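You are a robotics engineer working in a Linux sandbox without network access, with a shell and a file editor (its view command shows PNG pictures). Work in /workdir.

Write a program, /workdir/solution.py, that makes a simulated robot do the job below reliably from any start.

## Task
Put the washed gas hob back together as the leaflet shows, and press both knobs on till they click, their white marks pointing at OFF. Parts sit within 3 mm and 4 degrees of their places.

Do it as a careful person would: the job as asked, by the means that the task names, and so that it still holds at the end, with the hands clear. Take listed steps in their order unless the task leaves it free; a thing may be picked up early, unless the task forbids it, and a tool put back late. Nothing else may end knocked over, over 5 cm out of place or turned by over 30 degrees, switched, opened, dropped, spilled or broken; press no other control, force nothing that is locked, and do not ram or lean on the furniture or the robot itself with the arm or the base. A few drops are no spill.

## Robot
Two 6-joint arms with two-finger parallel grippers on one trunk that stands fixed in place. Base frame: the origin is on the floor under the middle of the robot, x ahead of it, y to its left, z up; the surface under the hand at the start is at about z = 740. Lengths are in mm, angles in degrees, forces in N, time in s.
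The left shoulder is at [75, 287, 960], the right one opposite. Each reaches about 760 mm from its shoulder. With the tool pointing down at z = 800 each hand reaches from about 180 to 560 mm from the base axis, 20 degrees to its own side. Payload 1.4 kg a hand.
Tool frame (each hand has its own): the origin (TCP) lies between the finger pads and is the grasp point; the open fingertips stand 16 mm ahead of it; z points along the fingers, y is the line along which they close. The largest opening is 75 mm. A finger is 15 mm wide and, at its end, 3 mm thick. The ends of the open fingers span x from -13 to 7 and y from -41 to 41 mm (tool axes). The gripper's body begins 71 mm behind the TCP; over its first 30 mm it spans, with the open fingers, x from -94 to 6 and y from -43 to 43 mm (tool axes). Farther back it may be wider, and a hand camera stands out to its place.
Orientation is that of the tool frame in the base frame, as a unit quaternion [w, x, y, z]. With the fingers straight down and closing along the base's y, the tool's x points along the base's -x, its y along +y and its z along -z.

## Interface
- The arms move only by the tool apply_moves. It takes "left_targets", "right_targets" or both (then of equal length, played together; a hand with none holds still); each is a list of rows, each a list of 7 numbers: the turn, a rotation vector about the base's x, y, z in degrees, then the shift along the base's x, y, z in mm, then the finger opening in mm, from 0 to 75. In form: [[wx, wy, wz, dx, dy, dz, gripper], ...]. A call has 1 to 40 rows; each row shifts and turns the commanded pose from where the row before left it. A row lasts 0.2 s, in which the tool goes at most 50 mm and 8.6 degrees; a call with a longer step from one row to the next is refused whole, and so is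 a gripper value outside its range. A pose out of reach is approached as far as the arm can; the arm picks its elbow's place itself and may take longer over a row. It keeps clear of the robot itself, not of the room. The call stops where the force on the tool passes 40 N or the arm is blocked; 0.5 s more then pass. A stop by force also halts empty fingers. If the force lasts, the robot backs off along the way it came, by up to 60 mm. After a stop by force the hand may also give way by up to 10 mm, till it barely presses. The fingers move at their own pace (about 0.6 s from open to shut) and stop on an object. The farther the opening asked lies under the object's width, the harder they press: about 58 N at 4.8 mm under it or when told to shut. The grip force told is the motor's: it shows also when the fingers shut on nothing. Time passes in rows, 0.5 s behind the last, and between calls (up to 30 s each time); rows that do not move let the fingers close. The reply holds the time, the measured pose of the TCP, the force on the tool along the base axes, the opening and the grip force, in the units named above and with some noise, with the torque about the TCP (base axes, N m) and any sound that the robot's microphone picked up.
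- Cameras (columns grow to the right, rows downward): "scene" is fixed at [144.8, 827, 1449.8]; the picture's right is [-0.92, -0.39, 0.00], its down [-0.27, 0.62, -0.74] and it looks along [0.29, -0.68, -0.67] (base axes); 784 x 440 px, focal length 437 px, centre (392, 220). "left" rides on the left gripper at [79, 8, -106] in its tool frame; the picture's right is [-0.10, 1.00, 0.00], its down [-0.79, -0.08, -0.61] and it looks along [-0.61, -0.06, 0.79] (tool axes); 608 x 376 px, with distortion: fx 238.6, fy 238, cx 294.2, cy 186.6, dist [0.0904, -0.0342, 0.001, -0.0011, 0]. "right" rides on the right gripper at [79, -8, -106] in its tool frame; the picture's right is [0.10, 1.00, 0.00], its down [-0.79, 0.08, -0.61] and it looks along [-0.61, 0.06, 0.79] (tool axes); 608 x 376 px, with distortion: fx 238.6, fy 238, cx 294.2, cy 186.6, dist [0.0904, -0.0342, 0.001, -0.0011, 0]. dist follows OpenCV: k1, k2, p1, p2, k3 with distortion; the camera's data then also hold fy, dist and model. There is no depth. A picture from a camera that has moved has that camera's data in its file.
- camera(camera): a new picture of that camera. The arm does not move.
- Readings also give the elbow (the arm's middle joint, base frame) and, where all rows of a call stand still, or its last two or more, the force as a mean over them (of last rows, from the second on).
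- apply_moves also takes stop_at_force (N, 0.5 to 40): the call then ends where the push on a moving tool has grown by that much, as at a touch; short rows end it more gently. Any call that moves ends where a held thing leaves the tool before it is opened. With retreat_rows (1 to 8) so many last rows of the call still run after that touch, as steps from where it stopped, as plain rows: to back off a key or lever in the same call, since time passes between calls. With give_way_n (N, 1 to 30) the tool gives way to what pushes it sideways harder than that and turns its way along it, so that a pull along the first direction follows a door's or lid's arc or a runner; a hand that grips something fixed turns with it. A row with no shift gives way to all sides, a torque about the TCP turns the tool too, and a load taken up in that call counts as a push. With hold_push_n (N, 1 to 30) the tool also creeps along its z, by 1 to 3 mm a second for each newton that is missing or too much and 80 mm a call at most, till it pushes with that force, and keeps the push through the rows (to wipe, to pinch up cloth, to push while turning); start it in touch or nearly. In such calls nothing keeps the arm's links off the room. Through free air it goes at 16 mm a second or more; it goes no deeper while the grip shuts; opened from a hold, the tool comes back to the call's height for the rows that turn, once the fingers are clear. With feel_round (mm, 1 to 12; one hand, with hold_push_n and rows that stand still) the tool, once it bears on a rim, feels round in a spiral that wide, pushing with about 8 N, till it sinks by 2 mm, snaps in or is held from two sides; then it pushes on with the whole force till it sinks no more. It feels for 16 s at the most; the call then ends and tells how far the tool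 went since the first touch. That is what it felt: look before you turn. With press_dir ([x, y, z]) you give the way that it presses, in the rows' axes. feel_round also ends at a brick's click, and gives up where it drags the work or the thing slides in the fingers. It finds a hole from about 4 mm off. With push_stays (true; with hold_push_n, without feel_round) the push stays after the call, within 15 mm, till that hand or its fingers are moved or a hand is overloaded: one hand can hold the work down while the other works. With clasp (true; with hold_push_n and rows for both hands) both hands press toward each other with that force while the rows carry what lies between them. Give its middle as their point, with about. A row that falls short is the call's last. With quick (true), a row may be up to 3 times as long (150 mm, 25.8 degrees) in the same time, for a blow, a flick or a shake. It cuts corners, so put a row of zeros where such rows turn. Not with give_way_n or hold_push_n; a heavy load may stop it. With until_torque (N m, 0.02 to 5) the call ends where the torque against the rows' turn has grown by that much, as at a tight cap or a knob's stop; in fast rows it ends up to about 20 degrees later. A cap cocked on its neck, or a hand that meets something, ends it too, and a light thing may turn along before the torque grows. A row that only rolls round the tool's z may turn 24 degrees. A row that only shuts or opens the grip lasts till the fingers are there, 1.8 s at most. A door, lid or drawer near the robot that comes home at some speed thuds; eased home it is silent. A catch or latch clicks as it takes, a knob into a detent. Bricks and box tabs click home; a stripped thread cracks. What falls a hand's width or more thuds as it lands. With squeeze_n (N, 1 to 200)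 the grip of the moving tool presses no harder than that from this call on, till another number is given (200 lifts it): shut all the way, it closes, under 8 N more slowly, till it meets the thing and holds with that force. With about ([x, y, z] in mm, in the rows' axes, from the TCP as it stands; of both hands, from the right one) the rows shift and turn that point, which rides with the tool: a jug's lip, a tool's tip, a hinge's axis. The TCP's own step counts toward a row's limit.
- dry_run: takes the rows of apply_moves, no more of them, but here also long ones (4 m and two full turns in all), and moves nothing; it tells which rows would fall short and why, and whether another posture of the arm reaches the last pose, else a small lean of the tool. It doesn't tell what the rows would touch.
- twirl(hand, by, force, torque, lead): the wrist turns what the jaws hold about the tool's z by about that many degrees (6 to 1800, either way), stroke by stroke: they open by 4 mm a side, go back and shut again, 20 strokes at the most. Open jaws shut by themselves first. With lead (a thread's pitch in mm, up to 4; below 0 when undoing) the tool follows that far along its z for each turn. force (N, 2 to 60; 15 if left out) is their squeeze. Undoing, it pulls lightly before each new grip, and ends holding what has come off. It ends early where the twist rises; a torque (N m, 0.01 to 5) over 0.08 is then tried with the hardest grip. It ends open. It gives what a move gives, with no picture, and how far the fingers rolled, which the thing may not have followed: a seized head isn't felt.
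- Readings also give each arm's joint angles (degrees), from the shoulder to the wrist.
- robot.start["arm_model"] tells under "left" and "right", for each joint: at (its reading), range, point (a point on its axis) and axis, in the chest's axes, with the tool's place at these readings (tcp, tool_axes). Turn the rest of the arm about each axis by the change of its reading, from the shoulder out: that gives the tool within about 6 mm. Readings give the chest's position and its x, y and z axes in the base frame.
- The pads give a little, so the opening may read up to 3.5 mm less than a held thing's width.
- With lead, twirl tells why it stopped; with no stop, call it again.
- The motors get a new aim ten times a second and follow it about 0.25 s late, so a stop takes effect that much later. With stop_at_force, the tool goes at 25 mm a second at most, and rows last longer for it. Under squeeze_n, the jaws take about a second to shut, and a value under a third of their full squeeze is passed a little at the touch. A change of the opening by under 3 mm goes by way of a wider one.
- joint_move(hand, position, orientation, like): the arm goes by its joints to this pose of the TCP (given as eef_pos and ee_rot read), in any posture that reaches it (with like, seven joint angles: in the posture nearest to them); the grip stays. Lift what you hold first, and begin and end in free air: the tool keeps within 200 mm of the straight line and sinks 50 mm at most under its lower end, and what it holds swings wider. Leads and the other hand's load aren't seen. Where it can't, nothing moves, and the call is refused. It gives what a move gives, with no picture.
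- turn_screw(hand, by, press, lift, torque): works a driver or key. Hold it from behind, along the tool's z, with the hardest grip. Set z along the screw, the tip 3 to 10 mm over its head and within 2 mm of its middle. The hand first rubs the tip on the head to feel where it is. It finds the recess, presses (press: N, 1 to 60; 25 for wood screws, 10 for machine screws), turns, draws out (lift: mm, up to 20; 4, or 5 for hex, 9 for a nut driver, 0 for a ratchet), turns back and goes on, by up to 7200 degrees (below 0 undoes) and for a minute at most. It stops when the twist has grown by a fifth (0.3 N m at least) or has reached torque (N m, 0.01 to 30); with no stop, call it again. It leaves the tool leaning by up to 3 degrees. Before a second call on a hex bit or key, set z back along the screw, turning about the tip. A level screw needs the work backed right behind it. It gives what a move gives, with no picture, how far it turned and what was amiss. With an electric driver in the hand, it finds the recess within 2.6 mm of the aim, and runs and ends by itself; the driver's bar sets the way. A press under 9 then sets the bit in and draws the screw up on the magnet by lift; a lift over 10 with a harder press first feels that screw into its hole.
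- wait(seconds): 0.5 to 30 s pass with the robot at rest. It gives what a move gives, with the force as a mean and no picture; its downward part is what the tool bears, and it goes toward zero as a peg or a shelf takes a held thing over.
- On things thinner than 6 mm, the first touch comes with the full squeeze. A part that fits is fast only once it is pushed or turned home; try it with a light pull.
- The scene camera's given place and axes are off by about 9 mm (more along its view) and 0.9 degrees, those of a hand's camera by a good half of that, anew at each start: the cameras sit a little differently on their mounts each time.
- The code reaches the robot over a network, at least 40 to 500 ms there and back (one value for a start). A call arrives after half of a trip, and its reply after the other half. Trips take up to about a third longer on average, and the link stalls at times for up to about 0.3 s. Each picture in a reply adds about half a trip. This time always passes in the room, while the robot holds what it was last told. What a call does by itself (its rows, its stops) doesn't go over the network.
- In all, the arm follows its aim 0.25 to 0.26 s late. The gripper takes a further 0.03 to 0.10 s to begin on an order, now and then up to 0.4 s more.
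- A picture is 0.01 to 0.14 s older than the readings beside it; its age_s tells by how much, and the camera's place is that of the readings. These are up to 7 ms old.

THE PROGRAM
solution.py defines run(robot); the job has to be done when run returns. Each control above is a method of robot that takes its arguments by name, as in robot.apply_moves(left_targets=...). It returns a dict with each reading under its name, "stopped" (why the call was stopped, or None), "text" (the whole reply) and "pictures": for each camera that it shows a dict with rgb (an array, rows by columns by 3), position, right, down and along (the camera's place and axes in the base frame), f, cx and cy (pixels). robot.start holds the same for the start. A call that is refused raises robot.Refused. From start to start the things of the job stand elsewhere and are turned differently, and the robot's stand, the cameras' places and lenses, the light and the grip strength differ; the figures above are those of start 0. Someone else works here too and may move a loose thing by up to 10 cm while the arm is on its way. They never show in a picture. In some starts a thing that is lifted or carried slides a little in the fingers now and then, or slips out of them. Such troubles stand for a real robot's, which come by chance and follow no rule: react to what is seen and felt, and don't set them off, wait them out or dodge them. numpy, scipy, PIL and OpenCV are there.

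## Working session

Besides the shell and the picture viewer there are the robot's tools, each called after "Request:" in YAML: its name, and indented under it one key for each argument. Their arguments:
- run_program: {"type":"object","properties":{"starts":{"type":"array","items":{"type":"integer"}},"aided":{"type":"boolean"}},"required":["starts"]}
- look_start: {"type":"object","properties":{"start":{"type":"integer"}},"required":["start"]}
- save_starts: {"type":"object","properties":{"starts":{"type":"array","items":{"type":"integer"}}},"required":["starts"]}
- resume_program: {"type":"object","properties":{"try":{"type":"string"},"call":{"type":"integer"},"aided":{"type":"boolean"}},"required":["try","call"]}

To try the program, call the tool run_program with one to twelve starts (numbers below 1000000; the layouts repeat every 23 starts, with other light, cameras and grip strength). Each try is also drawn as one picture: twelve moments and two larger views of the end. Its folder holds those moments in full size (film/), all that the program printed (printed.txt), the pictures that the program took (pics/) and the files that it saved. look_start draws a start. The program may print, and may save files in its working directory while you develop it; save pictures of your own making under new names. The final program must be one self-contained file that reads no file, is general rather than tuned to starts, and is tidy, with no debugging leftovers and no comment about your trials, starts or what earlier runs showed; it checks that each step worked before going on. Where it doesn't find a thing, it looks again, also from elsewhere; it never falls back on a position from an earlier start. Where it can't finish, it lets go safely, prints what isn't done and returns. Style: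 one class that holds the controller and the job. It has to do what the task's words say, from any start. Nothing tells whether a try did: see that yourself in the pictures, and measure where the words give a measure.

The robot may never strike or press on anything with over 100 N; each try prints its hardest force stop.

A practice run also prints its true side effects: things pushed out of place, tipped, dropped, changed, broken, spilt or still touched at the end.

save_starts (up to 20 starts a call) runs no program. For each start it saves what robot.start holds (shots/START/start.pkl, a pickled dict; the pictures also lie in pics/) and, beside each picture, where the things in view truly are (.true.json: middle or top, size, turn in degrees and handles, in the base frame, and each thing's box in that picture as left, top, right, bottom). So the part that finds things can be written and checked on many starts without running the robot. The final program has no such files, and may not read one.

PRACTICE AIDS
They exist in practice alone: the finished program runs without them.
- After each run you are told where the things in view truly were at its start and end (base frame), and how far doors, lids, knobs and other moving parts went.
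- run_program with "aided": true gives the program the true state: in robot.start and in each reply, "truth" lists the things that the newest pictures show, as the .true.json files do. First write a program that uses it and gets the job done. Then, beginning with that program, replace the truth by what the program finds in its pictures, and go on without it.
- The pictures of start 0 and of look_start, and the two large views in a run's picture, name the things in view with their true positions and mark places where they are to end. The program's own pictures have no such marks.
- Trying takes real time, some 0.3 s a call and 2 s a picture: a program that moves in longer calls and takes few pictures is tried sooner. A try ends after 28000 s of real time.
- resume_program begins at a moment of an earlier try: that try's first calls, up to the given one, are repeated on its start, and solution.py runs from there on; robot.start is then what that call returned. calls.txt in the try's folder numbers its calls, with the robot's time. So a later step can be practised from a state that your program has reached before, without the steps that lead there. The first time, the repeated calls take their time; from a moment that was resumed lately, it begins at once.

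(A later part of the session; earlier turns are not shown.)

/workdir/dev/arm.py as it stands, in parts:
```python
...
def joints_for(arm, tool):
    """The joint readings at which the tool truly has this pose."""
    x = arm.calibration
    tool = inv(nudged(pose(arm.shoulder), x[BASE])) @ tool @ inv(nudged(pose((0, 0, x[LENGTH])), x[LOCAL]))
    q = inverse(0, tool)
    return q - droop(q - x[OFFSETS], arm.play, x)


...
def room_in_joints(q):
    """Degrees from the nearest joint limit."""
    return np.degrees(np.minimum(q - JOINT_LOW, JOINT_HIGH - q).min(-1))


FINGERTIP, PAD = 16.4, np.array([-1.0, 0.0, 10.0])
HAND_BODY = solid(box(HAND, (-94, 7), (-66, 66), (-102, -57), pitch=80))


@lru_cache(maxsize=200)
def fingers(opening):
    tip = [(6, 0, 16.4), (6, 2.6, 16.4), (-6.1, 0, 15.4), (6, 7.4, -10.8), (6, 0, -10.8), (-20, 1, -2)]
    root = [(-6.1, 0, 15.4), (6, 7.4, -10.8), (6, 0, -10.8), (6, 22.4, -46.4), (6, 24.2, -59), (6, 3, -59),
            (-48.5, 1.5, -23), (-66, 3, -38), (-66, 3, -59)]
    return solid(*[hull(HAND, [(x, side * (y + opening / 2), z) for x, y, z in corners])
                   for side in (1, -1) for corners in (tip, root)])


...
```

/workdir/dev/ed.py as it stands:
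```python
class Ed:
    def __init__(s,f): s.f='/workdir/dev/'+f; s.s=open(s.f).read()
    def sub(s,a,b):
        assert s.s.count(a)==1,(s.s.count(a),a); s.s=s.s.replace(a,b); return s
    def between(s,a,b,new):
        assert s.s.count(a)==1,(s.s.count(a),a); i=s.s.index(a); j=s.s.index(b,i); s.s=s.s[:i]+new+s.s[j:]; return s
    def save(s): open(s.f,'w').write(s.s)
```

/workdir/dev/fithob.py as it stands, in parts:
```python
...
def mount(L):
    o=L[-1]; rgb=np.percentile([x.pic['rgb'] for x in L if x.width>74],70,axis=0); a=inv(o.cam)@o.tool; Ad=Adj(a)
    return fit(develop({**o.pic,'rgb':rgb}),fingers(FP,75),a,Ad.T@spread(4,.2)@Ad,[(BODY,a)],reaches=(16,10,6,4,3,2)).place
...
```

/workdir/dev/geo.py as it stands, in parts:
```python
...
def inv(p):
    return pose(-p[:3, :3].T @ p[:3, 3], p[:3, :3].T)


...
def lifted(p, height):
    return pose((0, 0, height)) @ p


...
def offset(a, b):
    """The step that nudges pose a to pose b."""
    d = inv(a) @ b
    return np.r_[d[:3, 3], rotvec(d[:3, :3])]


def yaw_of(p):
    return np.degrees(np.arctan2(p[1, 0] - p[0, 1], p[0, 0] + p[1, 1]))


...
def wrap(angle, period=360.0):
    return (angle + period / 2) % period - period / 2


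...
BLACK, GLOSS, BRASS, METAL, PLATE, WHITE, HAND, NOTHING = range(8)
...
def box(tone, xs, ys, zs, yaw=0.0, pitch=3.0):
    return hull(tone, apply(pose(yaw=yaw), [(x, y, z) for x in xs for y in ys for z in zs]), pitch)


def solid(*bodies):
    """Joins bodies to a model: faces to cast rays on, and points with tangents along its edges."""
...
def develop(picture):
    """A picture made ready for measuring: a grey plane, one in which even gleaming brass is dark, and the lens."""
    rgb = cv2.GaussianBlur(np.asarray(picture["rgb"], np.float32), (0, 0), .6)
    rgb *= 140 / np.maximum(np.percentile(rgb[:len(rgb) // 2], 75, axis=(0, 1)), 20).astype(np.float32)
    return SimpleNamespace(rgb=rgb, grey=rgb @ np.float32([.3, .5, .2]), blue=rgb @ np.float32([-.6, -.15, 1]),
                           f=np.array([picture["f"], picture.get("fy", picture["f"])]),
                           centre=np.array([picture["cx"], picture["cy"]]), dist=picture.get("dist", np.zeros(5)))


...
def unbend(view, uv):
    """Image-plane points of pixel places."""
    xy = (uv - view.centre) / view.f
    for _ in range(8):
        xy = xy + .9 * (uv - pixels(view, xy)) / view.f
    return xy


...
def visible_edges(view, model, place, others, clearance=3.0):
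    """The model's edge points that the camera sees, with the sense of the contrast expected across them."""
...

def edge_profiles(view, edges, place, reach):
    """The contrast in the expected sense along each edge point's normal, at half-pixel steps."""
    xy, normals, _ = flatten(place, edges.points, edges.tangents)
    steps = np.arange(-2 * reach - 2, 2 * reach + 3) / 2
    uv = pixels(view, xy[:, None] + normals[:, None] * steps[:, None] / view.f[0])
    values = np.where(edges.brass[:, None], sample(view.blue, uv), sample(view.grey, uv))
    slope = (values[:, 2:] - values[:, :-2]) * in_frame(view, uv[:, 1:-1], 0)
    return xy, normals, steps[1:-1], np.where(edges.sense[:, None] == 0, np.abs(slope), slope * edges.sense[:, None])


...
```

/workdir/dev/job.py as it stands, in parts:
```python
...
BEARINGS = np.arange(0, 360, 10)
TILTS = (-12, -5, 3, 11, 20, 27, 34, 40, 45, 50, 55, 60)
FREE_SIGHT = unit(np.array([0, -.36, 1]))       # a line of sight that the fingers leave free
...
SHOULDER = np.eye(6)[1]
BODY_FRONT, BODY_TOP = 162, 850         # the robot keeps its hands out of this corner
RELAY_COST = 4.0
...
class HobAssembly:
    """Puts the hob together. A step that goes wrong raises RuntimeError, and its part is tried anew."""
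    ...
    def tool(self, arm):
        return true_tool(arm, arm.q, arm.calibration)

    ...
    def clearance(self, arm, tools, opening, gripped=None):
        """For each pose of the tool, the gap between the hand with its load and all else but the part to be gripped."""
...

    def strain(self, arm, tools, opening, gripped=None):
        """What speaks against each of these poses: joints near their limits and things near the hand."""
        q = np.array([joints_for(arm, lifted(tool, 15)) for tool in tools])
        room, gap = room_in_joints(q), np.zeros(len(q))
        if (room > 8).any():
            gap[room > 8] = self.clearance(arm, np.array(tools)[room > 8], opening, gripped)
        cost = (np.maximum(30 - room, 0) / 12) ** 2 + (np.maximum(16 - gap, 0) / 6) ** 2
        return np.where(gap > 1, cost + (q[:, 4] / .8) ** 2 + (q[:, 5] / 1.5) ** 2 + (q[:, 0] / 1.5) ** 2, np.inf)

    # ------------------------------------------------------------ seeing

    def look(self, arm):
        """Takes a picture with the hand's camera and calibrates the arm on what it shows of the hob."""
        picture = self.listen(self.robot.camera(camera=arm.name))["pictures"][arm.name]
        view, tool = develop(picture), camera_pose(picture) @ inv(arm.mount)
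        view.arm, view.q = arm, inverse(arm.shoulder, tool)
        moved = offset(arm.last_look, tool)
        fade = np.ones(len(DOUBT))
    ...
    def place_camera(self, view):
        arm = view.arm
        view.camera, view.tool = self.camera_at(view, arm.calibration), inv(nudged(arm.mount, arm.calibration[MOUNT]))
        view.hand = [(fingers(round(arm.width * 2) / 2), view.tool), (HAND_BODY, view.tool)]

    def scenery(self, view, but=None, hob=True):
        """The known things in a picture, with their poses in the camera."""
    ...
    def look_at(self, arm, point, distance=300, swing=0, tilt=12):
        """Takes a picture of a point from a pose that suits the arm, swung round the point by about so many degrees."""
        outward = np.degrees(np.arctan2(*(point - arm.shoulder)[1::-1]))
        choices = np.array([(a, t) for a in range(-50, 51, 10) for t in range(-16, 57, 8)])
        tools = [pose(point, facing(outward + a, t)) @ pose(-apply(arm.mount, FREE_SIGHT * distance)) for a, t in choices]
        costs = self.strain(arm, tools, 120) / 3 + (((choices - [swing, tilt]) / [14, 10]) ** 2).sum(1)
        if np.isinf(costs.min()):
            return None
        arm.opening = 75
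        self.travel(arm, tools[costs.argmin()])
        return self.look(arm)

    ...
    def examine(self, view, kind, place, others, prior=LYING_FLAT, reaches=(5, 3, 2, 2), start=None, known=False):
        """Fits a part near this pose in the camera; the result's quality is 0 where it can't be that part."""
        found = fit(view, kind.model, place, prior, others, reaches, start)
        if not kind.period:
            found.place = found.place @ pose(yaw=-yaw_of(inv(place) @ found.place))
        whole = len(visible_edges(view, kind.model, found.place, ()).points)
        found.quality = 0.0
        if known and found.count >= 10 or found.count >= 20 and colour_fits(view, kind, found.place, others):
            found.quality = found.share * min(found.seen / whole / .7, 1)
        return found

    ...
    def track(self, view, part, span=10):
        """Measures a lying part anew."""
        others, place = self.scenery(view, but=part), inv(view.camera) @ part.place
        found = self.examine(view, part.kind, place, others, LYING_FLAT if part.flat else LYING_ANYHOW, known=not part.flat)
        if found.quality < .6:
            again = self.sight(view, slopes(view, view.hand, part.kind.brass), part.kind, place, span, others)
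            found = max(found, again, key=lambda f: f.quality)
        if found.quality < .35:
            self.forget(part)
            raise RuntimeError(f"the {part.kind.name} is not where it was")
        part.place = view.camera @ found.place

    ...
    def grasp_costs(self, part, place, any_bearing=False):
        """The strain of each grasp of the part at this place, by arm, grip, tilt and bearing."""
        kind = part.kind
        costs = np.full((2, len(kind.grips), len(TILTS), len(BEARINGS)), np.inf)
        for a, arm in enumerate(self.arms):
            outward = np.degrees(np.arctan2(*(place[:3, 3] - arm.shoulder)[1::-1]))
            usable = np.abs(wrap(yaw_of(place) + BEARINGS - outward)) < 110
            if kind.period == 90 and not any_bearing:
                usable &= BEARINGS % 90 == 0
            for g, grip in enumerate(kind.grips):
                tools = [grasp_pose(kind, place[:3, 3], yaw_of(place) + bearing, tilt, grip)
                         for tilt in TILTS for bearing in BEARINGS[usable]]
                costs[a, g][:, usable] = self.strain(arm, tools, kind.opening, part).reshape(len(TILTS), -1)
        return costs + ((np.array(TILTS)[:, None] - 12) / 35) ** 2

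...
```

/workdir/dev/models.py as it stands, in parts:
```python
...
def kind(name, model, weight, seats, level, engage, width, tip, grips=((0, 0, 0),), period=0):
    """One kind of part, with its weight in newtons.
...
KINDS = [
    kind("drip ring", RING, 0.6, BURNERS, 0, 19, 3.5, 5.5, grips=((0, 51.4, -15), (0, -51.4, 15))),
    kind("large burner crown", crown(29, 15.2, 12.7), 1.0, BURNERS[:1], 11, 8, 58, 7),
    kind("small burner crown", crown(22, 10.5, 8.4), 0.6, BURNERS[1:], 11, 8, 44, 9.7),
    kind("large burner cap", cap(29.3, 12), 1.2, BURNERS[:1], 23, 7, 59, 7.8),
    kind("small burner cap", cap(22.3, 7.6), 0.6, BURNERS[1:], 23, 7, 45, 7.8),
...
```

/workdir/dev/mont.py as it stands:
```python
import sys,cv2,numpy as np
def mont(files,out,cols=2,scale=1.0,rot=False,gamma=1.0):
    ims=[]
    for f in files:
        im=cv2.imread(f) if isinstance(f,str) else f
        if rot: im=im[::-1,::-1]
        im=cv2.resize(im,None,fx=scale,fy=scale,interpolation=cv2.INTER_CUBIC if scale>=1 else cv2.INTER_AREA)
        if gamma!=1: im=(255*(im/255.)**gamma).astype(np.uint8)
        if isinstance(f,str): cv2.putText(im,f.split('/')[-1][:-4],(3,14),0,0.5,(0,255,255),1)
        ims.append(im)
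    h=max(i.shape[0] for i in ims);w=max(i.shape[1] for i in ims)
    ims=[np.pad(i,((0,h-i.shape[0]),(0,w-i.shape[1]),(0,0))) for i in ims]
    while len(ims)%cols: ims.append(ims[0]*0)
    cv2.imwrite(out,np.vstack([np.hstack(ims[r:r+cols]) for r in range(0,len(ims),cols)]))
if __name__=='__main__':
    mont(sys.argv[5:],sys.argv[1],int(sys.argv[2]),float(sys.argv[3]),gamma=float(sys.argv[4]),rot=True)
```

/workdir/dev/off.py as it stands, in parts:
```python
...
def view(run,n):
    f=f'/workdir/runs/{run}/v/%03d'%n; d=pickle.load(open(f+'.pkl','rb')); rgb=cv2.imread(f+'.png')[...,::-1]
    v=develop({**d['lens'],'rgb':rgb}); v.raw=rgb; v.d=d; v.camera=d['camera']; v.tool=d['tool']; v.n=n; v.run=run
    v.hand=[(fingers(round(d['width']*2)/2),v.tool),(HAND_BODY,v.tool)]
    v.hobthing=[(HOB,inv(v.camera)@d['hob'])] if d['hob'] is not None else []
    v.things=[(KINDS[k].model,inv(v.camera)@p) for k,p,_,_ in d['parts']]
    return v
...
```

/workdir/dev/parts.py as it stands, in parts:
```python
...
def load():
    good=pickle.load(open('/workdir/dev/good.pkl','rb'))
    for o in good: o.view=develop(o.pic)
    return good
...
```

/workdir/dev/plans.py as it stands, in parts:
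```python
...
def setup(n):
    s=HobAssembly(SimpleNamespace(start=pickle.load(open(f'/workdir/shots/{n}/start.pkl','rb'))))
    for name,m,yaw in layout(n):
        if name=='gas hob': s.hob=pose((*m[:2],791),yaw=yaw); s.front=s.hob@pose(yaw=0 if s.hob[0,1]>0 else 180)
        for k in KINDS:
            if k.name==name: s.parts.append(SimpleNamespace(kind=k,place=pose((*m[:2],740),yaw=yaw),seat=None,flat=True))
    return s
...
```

View /tmp/p.png

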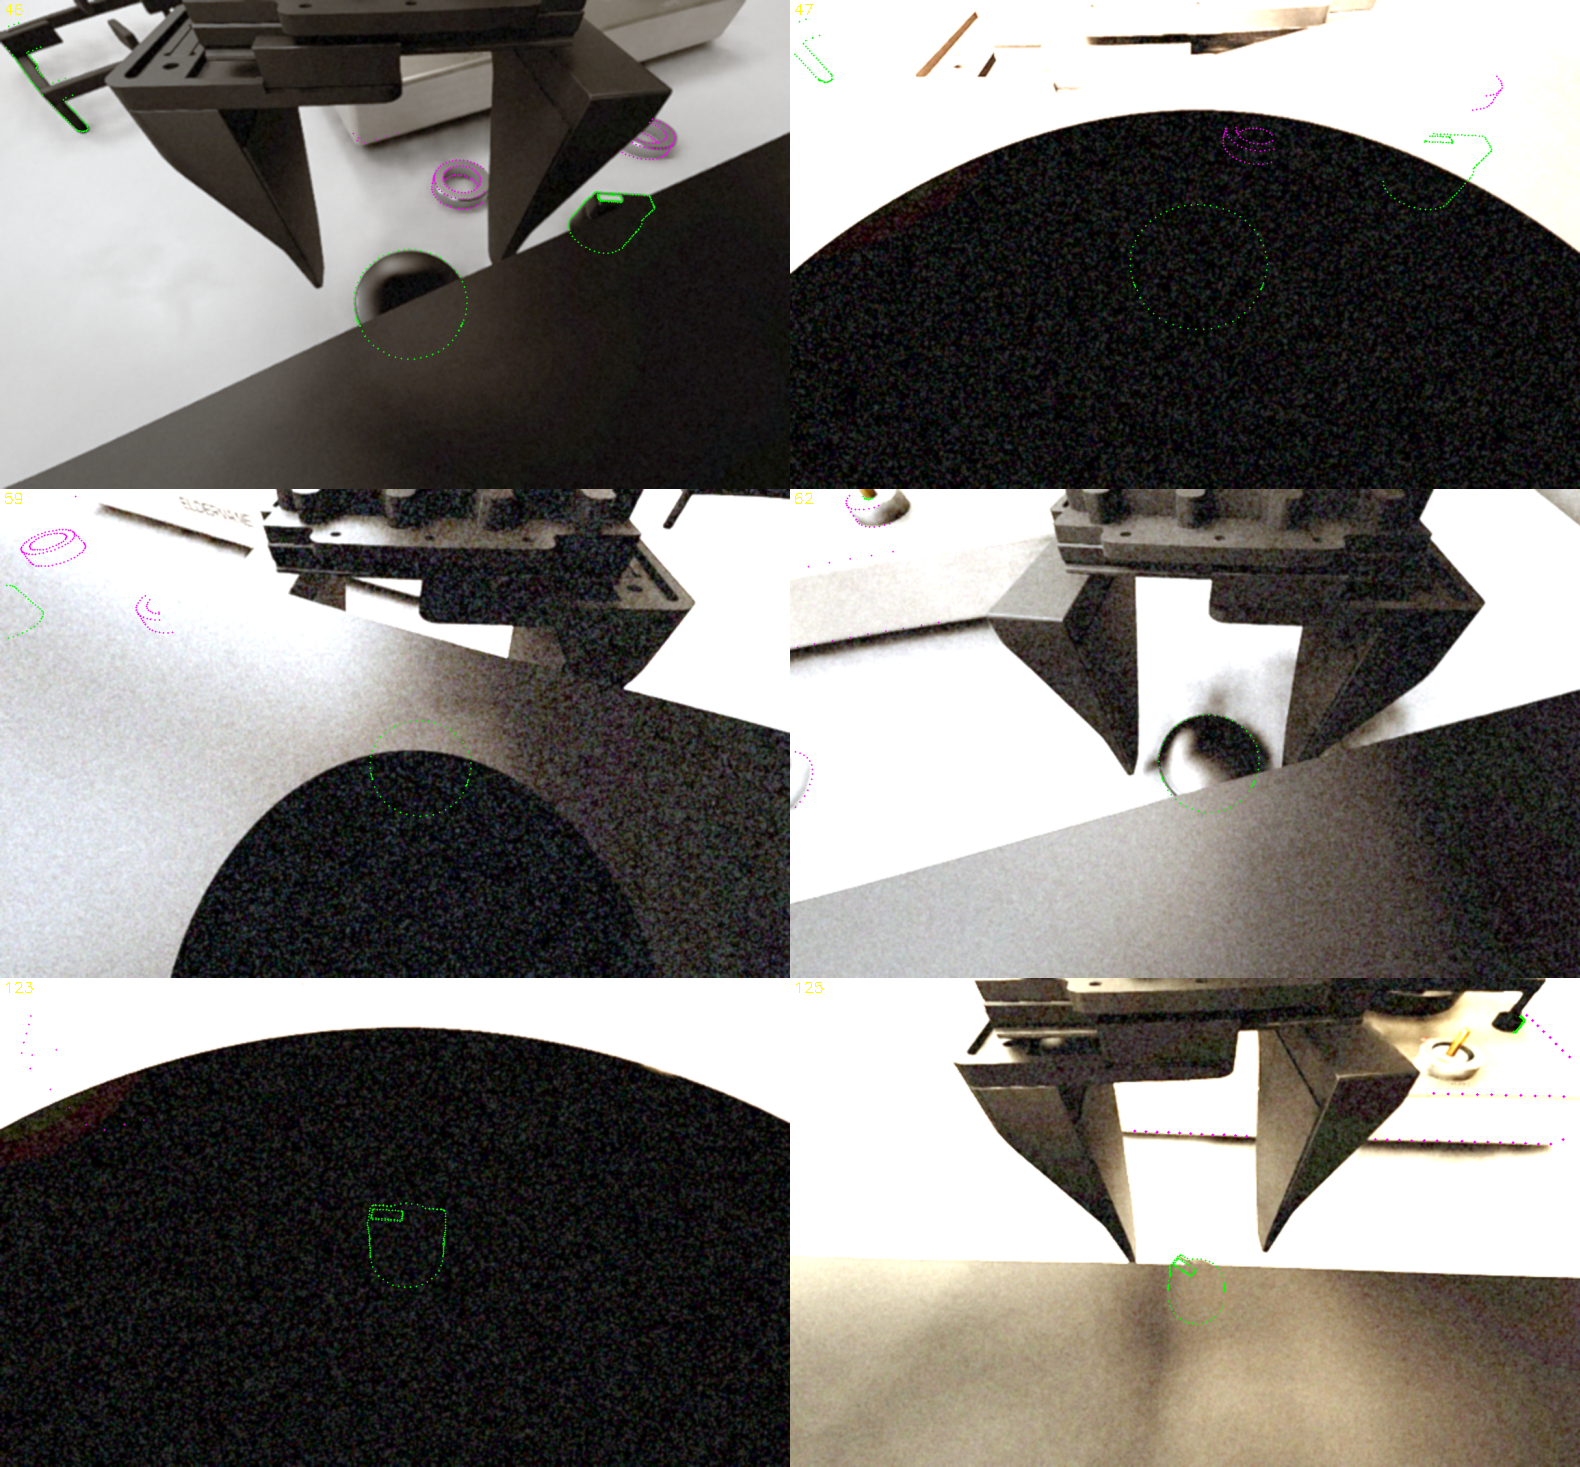

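```bash
cd /workdir; cat dev/off.py; python3 - <<'E'
import pickle,numpy as np
np.set_printoptions(precision=1,suppress=True)
for n in (46,47,58,59,61,62,122,123,125):
    d=pickle.load(open(f'runs/024_start7/v/{n:03d}.pkl','rb'))
    print(n,d['arm'],'cam true',d['camera'][:3,3],'read',np.array(d['lens']['position']),'tool',(d['camera']@d['tool'])[:3,3])
E
ls runs/024_start7/film | head -20; python3 -c "
import json;print(open('/workdir/shots/7/pics/000_scene.json').read())"
```

```text
"""Offline access to the views that debug.py saved."""
import sys,glob,pickle; sys.path.insert(0,'/workdir/dev')
from job import *
from util import draw,fitsize,bundle
from mont import mont
np.set_printoptions(precision=2,suppress=True,linewidth=200)
def view(run,n):
    f=f'/workdir/runs/{run}/v/%03d'%n; d=pickle.load(open(f+'.pkl','rb')); rgb=cv2.imread(f+'.png')[...,::-1]
    v=develop({**d['lens'],'rgb':rgb}); v.raw=rgb; v.d=d; v.camera=d['camera']; v.tool=d['tool']; v.n=n; v.run=run
    v.hand=[(fingers(round(d['width']*2)/2),v.tool),(HAND_BODY,v.tool)]
    v.hobthing=[(HOB,inv(v.camera)@d['hob'])] if d['hob'] is not None else []
    v.things=[(KINDS[k].model,inv(v.camera)@p) for k,p,_,_ in d['parts']]
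    return v
def views(run): return [view(run,int(f[-7:-4])) for f in sorted(glob.glob(f'/workdir/runs/{run}/v/[0-9]*.pkl'))]
def state(run,i=0): return pickle.load(open(sorted(glob.glob(f'/workdir/runs/{run}/v/state*.pkl'),key=lambda f:int(f.split('state')[-1][:-4]))[i],'rb'))
def crop(v,place,r,size=300,things=None,gamma=.7,others=()):
    uv=pixels(v,place[:2,3]/place[2,3]); s=r*240/place[2,3]+5; k=size/(2*s)
    im=(255*np.clip(v.rgb/200,0,1)**gamma).astype('u1')[...,::-1].copy()
    A=np.array([[-k,0,size/2+k*uv[0]],[0,-k,size/2+k*uv[1]]]); im=cv2.warpAffine(im,A,(size,size),flags=cv2.INTER_CUBIC)
    for i,(m,p) in enumerate(things or []):
        e=visible_edges(v,m,p,list(others)+[t for j,t in enumerate(things) if j!=i])
        if len(e.points):
            for q,sn in zip(pixels(v,flatten(p,e.points,e.tangents)[0])@A[:,:2].T+A[:,2],e.sense): cv2.circle(im,(int(q[0]*8),int(q[1]*8)),9,(0,255,0) if sn else (255,0,255),-1,shift=3)
    cv2.putText(im,str(v.n),(3,14),0,.5,(0,255,255),1); return im
46 left cam true [146.3 210.8 904.4] read [141.6 210.9 911.4] tool [208.3 179.9 799.7]
47 left cam true [144.4 210.1 869.9] read [139.7 210.4 876.8] tool [204.8 179.7 764. ]
58 right cam true [ 151.2 -267.4  910.6] read [ 144.1 -274.   913.2] tool [ 213.4 -243.1  798.8]
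59 right cam true [ 149.2 -267.6  876.3] read [ 141.6 -274.2  879. ] tool [ 211.1 -242.6  764.5]
61 right cam true [ 164.3 -227.3  920.8] read [ 156.8 -230.3  924.6] tool [ 214.4 -243.1  801.6]
62 right cam true [ 162.7 -227.3  884. ] read [ 154.6 -230.2  888.1] tool [ 211.7 -243.2  764.3]
122 left cam true [146.7  79.4 920.6] read [140.9  80.  929.2] tool [207.7  46.5 815.7]
123 left cam true [144.2  80.7 867.8] read [136.5  80.2 876.5] tool [204.   46.9 762.5]
125 left cam true [136.2  46.5 920.3] read [130.1  44.9 930.1] tool [205.1  47.2 815.2]
00_0s.png
01_23s.png
02_60s.png
03_119s.png
04_158s.png
05_201s.png
06_273s.png
07_343s.png
08_425s.png
09_528s.png
10_700s.png
11_862s.png
{"position": [-231.2, 972.7, 2252.7], "right": [-0.8539, -0.5204, 0.0], "down": [-0.406, 0.6662, -0.6256], "along": [0.3255, -0.5342, -0.7801], "f": 604.4, "cx": 392.0, "cy": 220.0, "age_s": 0.023}
```

```bash
cd /workdir; python3 - <<'E'
import cv2,numpy as np
im=cv2.imread('shots/7/pics/000_scene.png'); print(im.shape)
im=((im/255.)**.5*255).astype('uint8')
cv2.imwrite('/tmp/p.png',cv2.resize(im,None,fx=2,fy=2,interpolation=cv2.INTER_CUBIC))
E
```

```text
(440, 784, 3)
```

View /tmp/p.png

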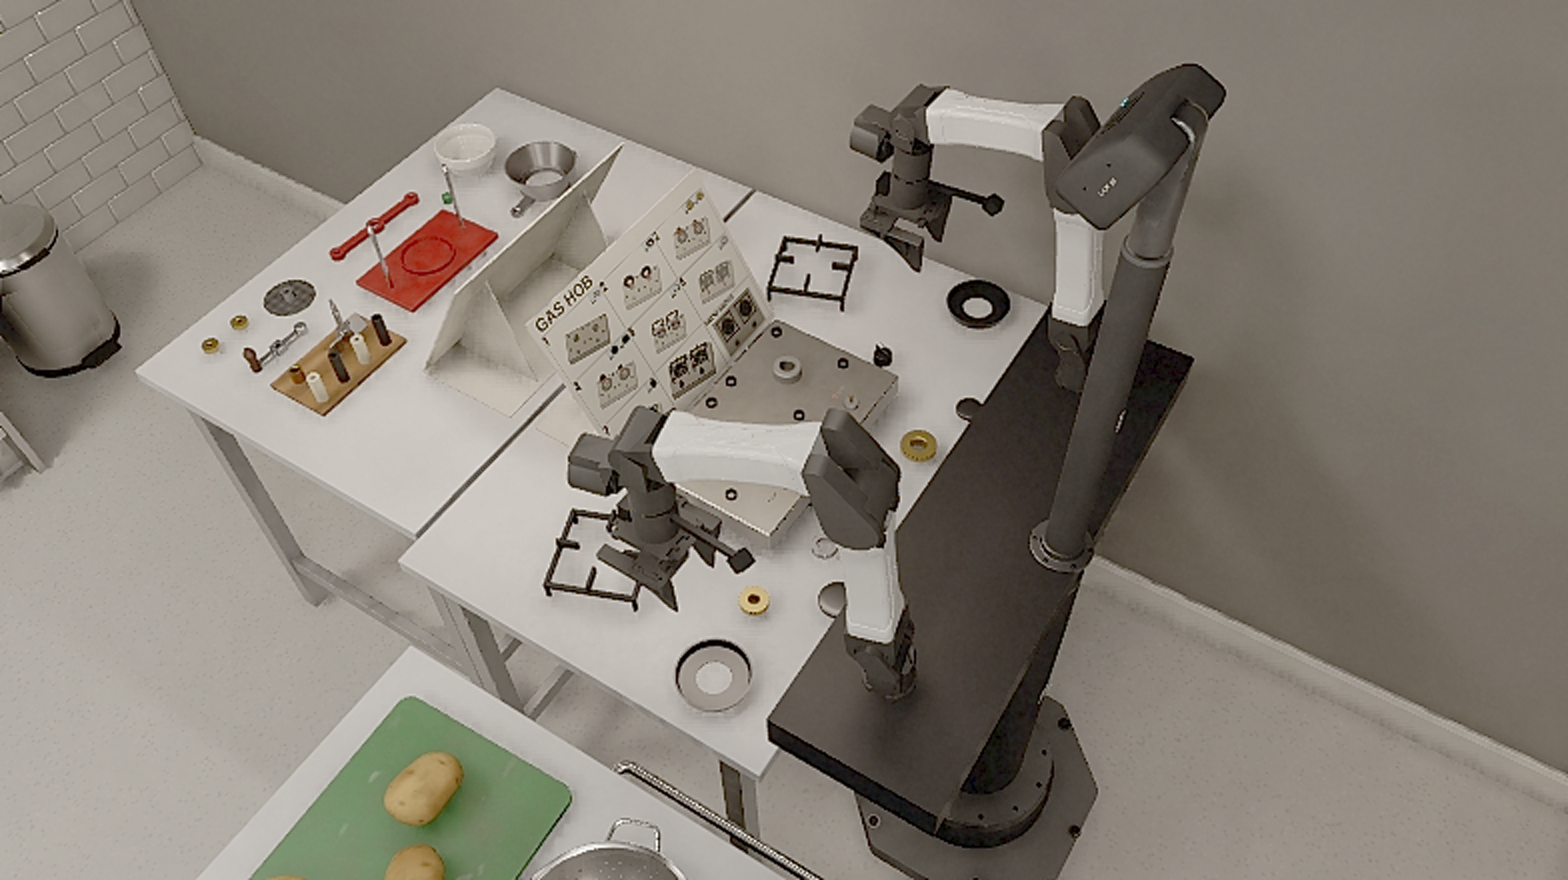

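```bash
cd /workdir; cat > /tmp/plate.py <<'E'
import sys; sys.path.insert(0,'/workdir/dev')
from off import *
# edge points read off the montage (rotated 180, scale 1.3)
pts={46:[(0,487),(790,132)],59:[(150,45),(790,241)],62:[(0,414),(790,201)],125:[(0,274),(790,299)]}
A=[];b=[]
for n,p in pts.items():
    v=view('024_start7',n)
    for x,y in p:
        uv=np.array([[607-x/1.3,375-y/1.3]]); r=np.r_[unbend(v,uv)[0],1]@v.camera[:3,:3].T; e=v.camera[:3,3]
        s=r[0]/r[2]; A.append([1,-s]); b.append(e[0]-s*e[2]); print(n,e,r, 'x at z=860: %.1f, at 850: %.1f'%(e[0]+s*(860-e[2]),e[0]+s*(850-e[2])))
print(np.linalg.lstsq(np.array(A),np.array(b),rcond=None)[:2])
E
python3 /tmp/plate.py
```

```text
46 [146.25 210.84 904.44] [ 0.47  1.18 -1.26] x at z=860: 162.9, at 850: 166.6
46 [146.25 210.84 904.44] [ 0.26 -1.41 -0.63] x at z=860: 164.3, at 850: 168.4
59 [ 149.24 -267.65  876.3 ] [ 0.63  1.17 -0.48] x at z=860: 170.5, at 850: 183.5
59 [ 149.24 -267.65  876.3 ] [ 1.   -0.81 -0.84] x at z=860: 168.5, at 850: 180.3
62 [ 162.74 -227.32  883.95] [ 0.3   1.24 -1.11] x at z=860: 169.2, at 850: 171.8
62 [ 162.74 -227.32  883.95] [ 0.25 -1.25 -0.86] x at z=860: 169.6, at 850: 172.5
125 [136.21  46.47 920.33] [ 0.43  1.25 -0.9 ] x at z=860: 165.3, at 850: 170.1
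125 [136.21  46.47 920.33] [ 0.46 -1.16 -0.91] x at z=860: 166.3, at 850: 171.3
(array([165.24, 863.04]), array([42.65]))
```

```bash
cd /workdir; python3 - <<'E'
import cv2,numpy as np
im=cv2.imread('shots/12/pics/000_scene.png'); im=((im/255.)**.6*255).astype('uint8')
a=cv2.resize(im[20:400,150:560],None,fx=2.2,fy=2.2,interpolation=cv2.INTER_CUBIC)
cv2.imwrite('/tmp/p.png',a)
E
python3 - <<'E'
import json
for n in range(25):
    d=json.load(open(f'/workdir/shots/{n}/pics/000_scene.true.json'))
    print(n,[(t['centre'][:2],t['yaw']) for t in d['things'] if t['name']=='gas hob'],end='; ')
E
```

```text
0 [([491.0, 98.0], -89.0)]; 1 [([615.0, -40.0], -90.0)]; 2 [([580.0, -61.0], -89.0)]; 3 [([492.0, 12.0], -95.0)]; 4 [([487.0, -27.0], -88.0)]; 5 [([593.0, 79.0], -90.0)]; 6 [([548.0, 27.0], -87.0)]; 7 [([451.0, -33.0], -92.0)]; 8 [([621.0, -15.0], -90.0)]; 9 [([526.0, -19.0], -87.0)]; 10 [([540.0, 14.0], -88.0)]; 11 [([572.0, 15.0], -91.0)]; 12 [([658.0, -8.0], 90.0)]; 13 [([586.0, -69.0], -87.0)]; 14 [([597.0, 34.0], -88.0)]; 15 [([545.0, 49.0], -89.0)]; 16 [([588.0, -21.0], -90.0)]; 17 [([418.0, 102.0], -84.0)]; 18 [([573.0, 0.0], -84.0)]; 19 [([508.0, 70.0], -90.0)]; 20 [([480.0, -3.0], -88.0)]; 21 [([658.0, 2.0], -89.0)]; 22 [([536.0, -19.0], -88.0)]; 23 [([491.0, 98.0], -89.0)]; 24 [([615.0, -40.0], -90.0)]; 
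```

View /tmp/p.png

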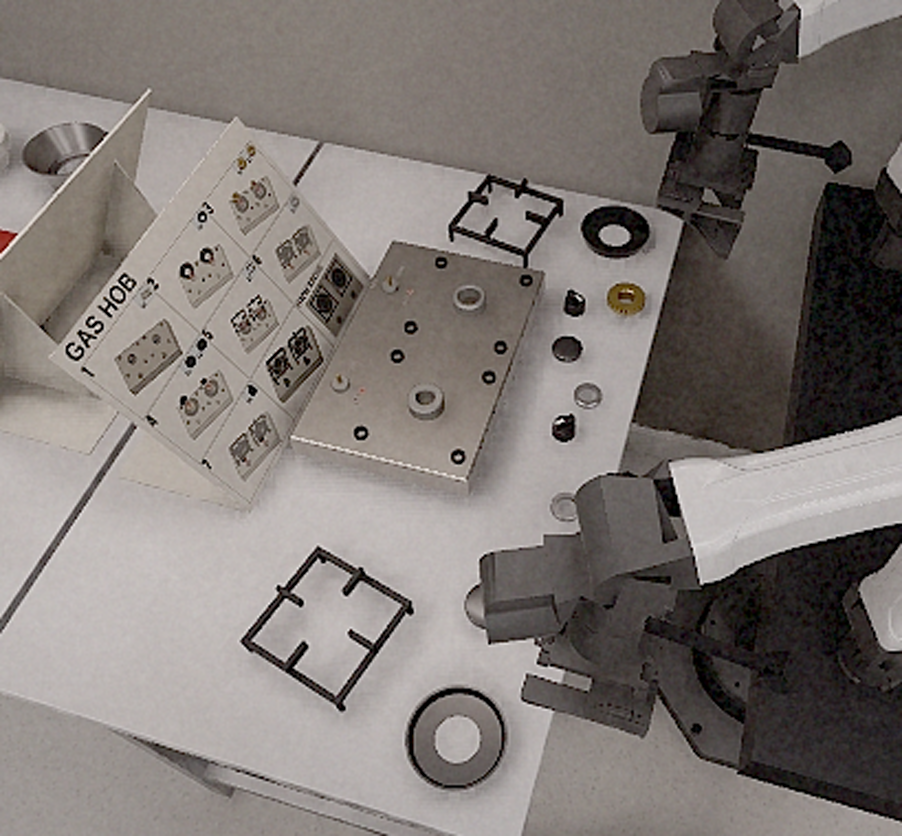

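```bash
cd /workdir/dev; python3 - <<'E'
from ed import Ed
e=Ed('job.py')
e.sub('''BODY_FRONT, BODY_TOP = 162, 850         # the robot keeps its hands out of this corner''','''BODY_FRONT, BODY_TOP = 162, 868         # the edge of the plate that carries the arms''')
e.between('    def strain(','    # ------------------------------------------------------------ seeing','''    def strain(self, arm, tools, point, opening, gripped=None):
        """What speaks against each of these poses: joints near their limits, things near the hand, the point out of sight."""
        q = np.array([joints_for(arm, lifted(tool, 15)) for tool in tools])
        room, gap = room_in_joints(q), np.zeros(len(q))
        if (room > 8).any():
            gap[room > 8] = self.clearance(arm, np.array(tools)[room > 8], opening, gripped)
        x, _, z, _ = (np.array(tools) @ arm.mount[:, 3] + [0, 0, 30, 0]).T
        sight = x + (point[0] - 30 - x) * np.maximum(z - BODY_TOP, 0) / np.maximum(z - point[2], 1)
        cost = (np.maximum([(30 - room) / 12, (16 - gap) / 6, (BODY_FRONT + 10 - sight) / 6], 0) ** 2).sum(0)
        return np.where(gap > 1, cost + (q[:, 4] / .8) ** 2 + (q[:, 5] / 1.5) ** 2 + (q[:, 0] / 1.5) ** 2, np.inf)

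''')
e.sub('self.strain(arm, tools, 120) / 3','self.strain(arm, tools, point, 120) / 3')
e.sub('self.strain(arm, tools, kind.opening, part).reshape','self.strain(arm, tools, place[:3, 3], kind.opening, part).reshape')
e.save()
E
time python3 plans.py 7 17 20 4 3 0 19
```

```text
7 [451. -33.] l11/1/e74 r11/0/e82 l11/2/e54 r34/2/e108 l-12/6/e59 r-12/5/e70 l20/1/e86 r20/1/e99 l20/1/e111 r11/1/e111 l-12/7/e81 r20/1/e120
17 [418. 102.] l11/0/e104 r11/1/e61 l40/7/e132 l-12/5/e58 l-12/17/e85 r20/1/e65 l20/1/e116 r20/1/e78 l3/4/e120 l-5/5/e80 l-12/5/e106 r11/1/e90
20 [480.  -3.] l11/0/e72 r11/0/e65 l34/2/e96 r40/3/e103 l20/2/e71 r20/1/e69 l20/1/e85 r20/0/e84 l20/0/e109 r27/1/e119 l20/1/e109 r11/1/e97
4 [487. -27.] l11/1/e62 r11/0/e69 l40/3/e99 r34/2/e95 r40/4/e71 r20/2/e70 l20/1/e78 r20/0/e86 l34/2/e122 r20/0/e112 l3/3/e90 r11/1/e98
3 [492.  12.] l11/0/e68 r11/0/e64 l34/2/e90 r45/4/e108 l20/3/e62 r20/2/e66 l20/1/e81 r20/1/e80 l11/1/e95 r20/1/e105 l3/3/e93 r11/1/e92
0 [491.  98.] l11/0/e74 r11/1/e65 l20/1/e81 l27/3/e61 l20/3/e79 l27/1/e59 l20/1/e95 r20/1/e55 l11/1/e108 l20/1/e89 l3/1/e97 r11/2/e71
19 [508.  70.] l11/0/e71 r20/0/e60 l34/2/e94 l34/2/e62 l20/2/e69 r27/1/e57 l20/1/e86 r20/1/e57 l20/0/e112 r20/1/e90 l3/4/e95 r11/1/e73
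real	0m25.874s
user	0m25.237s
sys	0m0.214s
```

```bash
cd /workdir/dev; python3 - <<'E'
from plans import *
np.set_printoptions(precision=1,suppress=True,linewidth=200)
s=setup(17)
for p in s.parts: print(p.kind.name,p.place[:2,3])
p=[p for p in s.parts if p.kind.name=='large burner cap'][0]
s.parts=[q for q in s.parts if 'ring' not in q.kind.name and 'crown' not in q.kind.name]
c=s.grasp_costs(p,p.place)
for a in (0,1):
  for t in range(len(TILTS)):
    b=c[a,0,t].argmin(); print(a,TILTS[t],wrap(yaw_of(p.place)+BEARINGS[b]),c[a,0,t,b].round(1))
E
grep -E "PLAN|TROUBLE" ../runs/020_start17/log.txt | cut -c1-140
```

```text
drip ring [282. 421.]
large burner crown [ 227. -213.]
large burner cap [203. 219.]
pan support [479. 424.]
knob bezel [232. 148.]
drip ring [ 221. -347.]
small burner crown [212. 315.]
small burner cap [ 312. -217.]
pan support [ 545. -281.]
knob bezel [222.  90.]
hob knob [219.  18.]
hob knob [ 381. -262.]
0 -12 8.0 14.5
0 -5 8.0 inf
0 3 8.0 inf
0 11 8.0 inf
0 20 8.0 inf
0 27 8.0 inf
0 34 8.0 inf
0 40 8.0 inf
0 45 8.0 inf
0 50 8.0 inf
0 55 8.0 inf
0 60 8.0 inf
1 -12 8.0 inf
1 -5 8.0 inf
1 3 8.0 inf
1 11 8.0 inf
1 20 8.0 inf
1 27 8.0 inf
1 34 8.0 inf
1 40 8.0 inf
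1 45 8.0 inf
1 50 8.0 inf
1 55 8.0 inf
1 60 8.0 inf
31 86 PLAN drip ring left grip (0, -51.4, 15) tilt 11 az 30 -> -34 cost 0.4 final [423.8 196.9 791. ] 0.4s
51 154 PLAN drip ring right grip (0, 51.4, -15) tilt 11 az -50 -> 56 cost 1.0 final [443.1  12.  791. ] 0.4s
72 200 PLAN large burner crown left grip (0, 0, 0) tilt -5 az 30 -> -24 cost 3.7 final [423.8 196.9 802. ] 0.2s
96 254 PLAN small burner crown left grip (0, 0, 0) tilt -12 az 20 -> 56 cost 3.6 final [443.1  12.  802. ] 0.2s
127 310 PLAN large burner cap left grip (0, 0, 0) tilt -5 az 10 -> -4 cost 6.2 final [423.8 196.9 814. ] 0.2s
145 345 PLAN large burner cap left grip (0, 0, 0) tilt 11 az -34 -> -14 cost 2.8 final [423.8 196.9 814. ] 0.2s
165 378 PLAN small burner cap right grip (0, 0, 0) tilt 20 az 30 -> 46 cost 1.2 final [443.1  12.  814. ] 0.2s
188 423 PLAN pan support left grip (-47, 0, 0) tilt 20 az 54 -> 6 cost 1.2 final [423.8 196.9 791. ] 0.0s
217 481 PLAN pan support right grip (-47, 0, 0) tilt 20 az 10 -> 6 cost 0.6 final [443.1  12.  791. ] 0.0s
244 537 PLAN knob bezel right grip (0, 0, 0) tilt 20 az 90 -> 76 cost 4.3 final [302.5 184.3 791. ] 0.2s
262 571 PLAN knob bezel right grip (0, 0, 0) tilt 3 az 60 -> 136 cost 5.2 final [321.8  -0.7 791. ] 0.3s
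280 606 PLAN hob knob left grip (0, 0, 0) tilt -5 az 8 -> -4 cost 4.2 final [302.5 184.3 800. ] 0.2s
323 690 PLAN hob knob right grip (0, 0, 0) tilt 11 az 12 -> 66 cost 1.2 final [321.8  -0.7 800. ] 0.2s
```

```bash
cd /workdir/dev; python3 - <<'E'
from ed import Ed
Ed('job.py').sub('TILTS = (-12, -5,','TILTS = (-26, -19, -12, -5,').save()
E
time python3 plans.py 7 17 3 0
```

```text
7 [451. -33.] l11/1/e74 r11/0/e82 l11/2/e54 r34/2/e108 l-19/5/e61 r-19/4/e69 l20/1/e86 r20/1/e99 l20/1/e111 r11/1/e111 l-19/7/e75 r20/1/e120
17 [418. 102.] l11/0/e104 r11/1/e61 l40/7/e132 l-19/4/e59 l-12/17/e85 r20/1/e65 l20/1/e116 r20/1/e78 l3/4/e120 l-5/5/e80 l-12/5/e106 r11/1/e90
3 [492.  12.] l11/0/e68 r11/0/e64 l34/2/e90 r45/4/e108 l20/3/e62 r20/2/e66 l20/1/e81 r20/1/e80 l11/1/e95 r20/1/e105 l3/3/e93 r11/1/e92
0 [491.  98.] l11/0/e74 r11/1/e65 l20/1/e81 l27/3/e61 l20/3/e79 l27/1/e59 l20/1/e95 r20/1/e55 l11/1/e108 l20/1/e89 l3/1/e97 r11/2/e71
real	0m18.061s
user	0m17.359s
sys	0m0.171s
```

```bash
cd /workdir/dev; python3 - <<'E'
from ed import Ed
Ed('arm.py').sub('''HAND_BODY = solid(box(HAND, (-94, 7), (-66, 66), (-102, -57), pitch=80))
''','''HAND_BODY = solid(box(HAND, (-94, 7), (-66, 66), (-102, -57), pitch=80))
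BODY_FRONT, BODY_TOP = 162, 868         # the edge of the plate that carries the arms
BODY = solid(box(HAND, (-100, BODY_FRONT + 5), (-450, 450), (820, BODY_TOP - 3), pitch=500))
''').save()
e=Ed('job.py')
e.sub('''BODY_FRONT, BODY_TOP = 162, 868         # the edge of the plate that carries the arms
''','')
e.sub('''view.hand = [(fingers(round(arm.width * 2) / 2), view.tool), (HAND_BODY, view.tool)]''','''view.robot = [(fingers(round(arm.width * 2) / 2), view.tool), (HAND_BODY, view.tool), (BODY, inv(view.camera))]''')
e.s=e.s.replace('view.hand','view.robot')
e.sub('''        """Measures a lying part anew."""
        others, place = self.scenery(view, but=part), inv(view.camera) @ part.place
''','''        """Measures a lying part anew, unless the robot itself is in the way."""
        others, place = self.scenery(view, but=part), inv(view.camera) @ part.place
        if share_in_sight(view, part.kind.model, place, view.robot[-1:]) < .6:
            return
''')
e.sub('''        whole = len(visible_edges(view, kind.model, found.place, ()).points)
''','''        whole = len(visible_edges(view, kind.model, found.place, ()).points)
''')
e.save()
e=Ed('geo.py')
e.sub('''    rgb *= 140 / np.maximum(np.percentile(rgb[:len(rgb) // 2], 75, axis=(0, 1)), 20).astype(np.float32)
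''','''    light = np.maximum(np.percentile(rgb[:len(rgb) // 2], 75, axis=(0, 1)), .85 * np.percentile(rgb, 90, axis=(0, 1)))
    rgb *= 140 / np.maximum(light, 20).astype(np.float32)
''')
e.sub('''def edge_profiles(''','''def share_in_sight(view, model, place, others):
    """The share of the model's edges in the picture that these other things leave in sight."""
    left, whole = (len(visible_edges(view, model, place, things).points) for things in (others, ()))
    return left / max(whole, 1)


def edge_profiles(''')
e.save()
Ed('off.py').sub("v.hand=[(fingers(round(d['width']*2)/2),v.tool),(HAND_BODY,v.tool)]","v.hand=v.robot=[(fingers(round(d['width']*2)/2),v.tool),(HAND_BODY,v.tool),(BODY,inv(v.camera))]").save()
E
cat > /tmp/t.py <<'E'
import sys; sys.path.insert(0,'/workdir/dev')
from off import *
H=HobAssembly.__new__(HobAssembly)
for n,k in ((46,3),(47,3),(58,4),(59,4),(61,4),(62,4),(122,7),(123,7),(125,7)):
    v=view('024_start7',n); i=[j for j,p in enumerate(v.d['parts']) if p[0]==k]; i=min(i,key=lambda j:np.linalg.norm(v.things[j][1][:3,3]-v.tool[:3,3]))
    m,p=v.things[i]; others=v.robot+v.hobthing+[t for j,t in enumerate(v.things) if j!=i]
    f=H.examine(v,KINDS[k],p,others)
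    print(n,'sight %.2f'%share_in_sight(v,m,p,v.robot[-1:]),'q %.2f share %.2f'%(f.quality,f.share),offset(p,f.place)[:3])
# light normalisation on ordinary pictures
r=[]
for n in range(1,140,3):
    rgb=cv2.imread('/workdir/runs/024_start21/v/%03d.png'%n).astype(float); r.append(.85*np.percentile(rgb,90)/np.percentile(rgb[:188],75))
print(np.round(r,2))
E
python3 /tmp/t.py
```

```text
46 sight 0.21 q 0.00 share 1.00 [-0.8  -0.29 -0.06]
47 sight 0.00 q 0.00 share 0.00 [0. 0. 0.]
58 sight 0.56 q 0.81 share 1.00 [-0.41 -0.05  0.  ]
59 sight 0.00 q 0.00 share 0.00 [0. 0. 0.]
61 sight 1.00 q 0.90 share 0.90 [ 0.26  0.07 -0.32]
62 sight 0.82 q 0.72 share 0.72 [0.21 0.14 0.11]
122 sight 0.66 q 0.98 share 1.00 [ 0.28  0.05 -0.22]
123 sight 0.00 q 0.00 share 0.00 [0. 0. 0.]
125 sight 0.00 q 0.00 share 0.00 [0. 0. 0.]
[0.92 1.01 0.92 0.91 0.94 0.92 1.55 0.97 0.97 0.98 0.97 0.87 0.86 1.24 1.34 0.88 1.1  1.   1.05 0.93 0.89 0.91 1.16 1.17 0.89 0.96 0.96 0.9  1.18 1.38 1.38 1.07 0.94 0.9  0.91 0.92 0.91 0.89 0.94
 1.06 0.92 0.92 0.93 0.91 0.95 0.96 0.92]
```

```bash
cd /workdir/dev; python3 - <<'E'
from ed import Ed
Ed('geo.py').sub('.85 * np.percentile(rgb, 90','.6 * np.percentile(rgb, 90').save()
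Ed('job.py').sub('view.robot[-1:]) < .6','view.robot[-1:]) < .5').save()
E
python3 /tmp/t.py | head -9; grep -n "hand\b" util.py debug.py | head; grep -E "PLAN|TROUBLE|SEARCH|RECOVER|SLID|heard|PRESSED|END" ../runs/024_start21/log.txt | cut -c1-150
```

```text
46 sight 0.21 q 0.00 share 1.00 [-0.8  -0.29 -0.06]
47 sight 0.00 q 0.00 share 0.00 [0. 0. 0.]
58 sight 0.56 q 0.81 share 1.00 [-0.41 -0.05  0.01]
59 sight 0.00 q 0.00 share 0.00 [0. 0. 0.]
61 sight 1.00 q 0.90 share 0.90 [ 0.26  0.07 -0.32]
62 sight 0.82 q 0.78 share 0.78 [0.21 0.14 0.11]
122 sight 0.66 q 0.98 share 1.00 [ 0.28  0.05 -0.22]
123 sight 0.00 q 0.00 share 0.00 [0. 0. 0.]
125 sight 0.00 q 0.00 share 0.00 [0. 0. 0.]
util.py:13:                out.append(SimpleNamespace(hand=h,pic=p,view=develop(p),cam=campose(p),q=np.radians(np.array(last[h+'_joint angles'])[[0,1,3,4,5,6]]),width=last[h+'_gripper_width'],
31 80 PLAN drip ring left grip (0, -51.4, 15) tilt 40 az 10 -> -48 cost 1.7 final [696.4 111.5 791. ] 0.3s
51 152 PLAN drip ring right grip (0, -51.4, 15) tilt 40 az -30 -> -8 cost 1.5 final [702.5 -74.4 791. ] 0.4s
77 204 PLAN large burner crown left grip (0, 0, 0) tilt 50 az -60 -> -18 cost 4.4 final [696.4 111.5 802. ] 0.2s
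109 268 PLAN small burner crown left grip (0, 0, 0) tilt 34 az 0 -> -30 cost 8.5 RELAY [577.5  14.5 791. ] 0.7s
127 302 PLAN small burner crown right grip (0, 0, 0) tilt 50 az 30 -> 22 cost 3.5 final [702.5 -74.4 802. ] 0.2s
144 342   load q 0.40 0.67 SLID [-0.1 -0.6 -1.1 | -0.6 -0.4 -0.0] off [1.1 0.5 0.2 | -0.7 -0.5 -0.0]
148 348 PLAN large burner cap left grip (0, 0, 0) tilt 50 az -10 -> -18 cost 5.5 final [696.4 111.5 814. ] 0.2s
176 403 PLAN small burner cap right grip (0, 0, 0) tilt 50 az 20 -> 22 cost 4.1 final [702.5 -74.4 814. ] 0.2s
201 453 PLAN pan support left grip (-47, 0, 0) tilt 45 az -29 -> 2 cost 3.0 final [696.4 111.5 791. ] 0.0s
235 518 PLAN pan support right grip (-47, 0, 0) tilt 40 az -20 -> 2 cost 1.8 final [702.5 -74.4 791. ] 0.0s
269 586 PLAN knob bezel left grip (0, 0, 0) tilt 27 az -30 -> -18 cost 0.6 final [574.5 107.5 791. ] 0.2s
298 640 PLAN knob bezel right grip (0, 0, 0) tilt 27 az 40 -> 22 cost 0.6 final [580.6 -78.4 791. ] 0.3s
323 691 PLAN hob knob left grip (0, 0, 0) tilt 27 az -34 -> -28 cost 1.5 final [574.5 107.5 800. ] 0.2s
345 740   REPLY ['heard: snap']
345 740 PRESSED True [-2.12, 0.67, 10.28]
349 746 PLAN hob knob right grip (0, 0, 0) tilt 27 az -13 -> 32 cost 1.4 final [580.6 -78.4 800. ] 0.2s
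377 805   REPLY ['heard: snap']
377 805 PRESSED True [4.08, 2.18, 11.4]
381 810 RECOVER left None 46.5
382 813 RECOVER right None 46.9
385 824 END real 672s cpu 85
```

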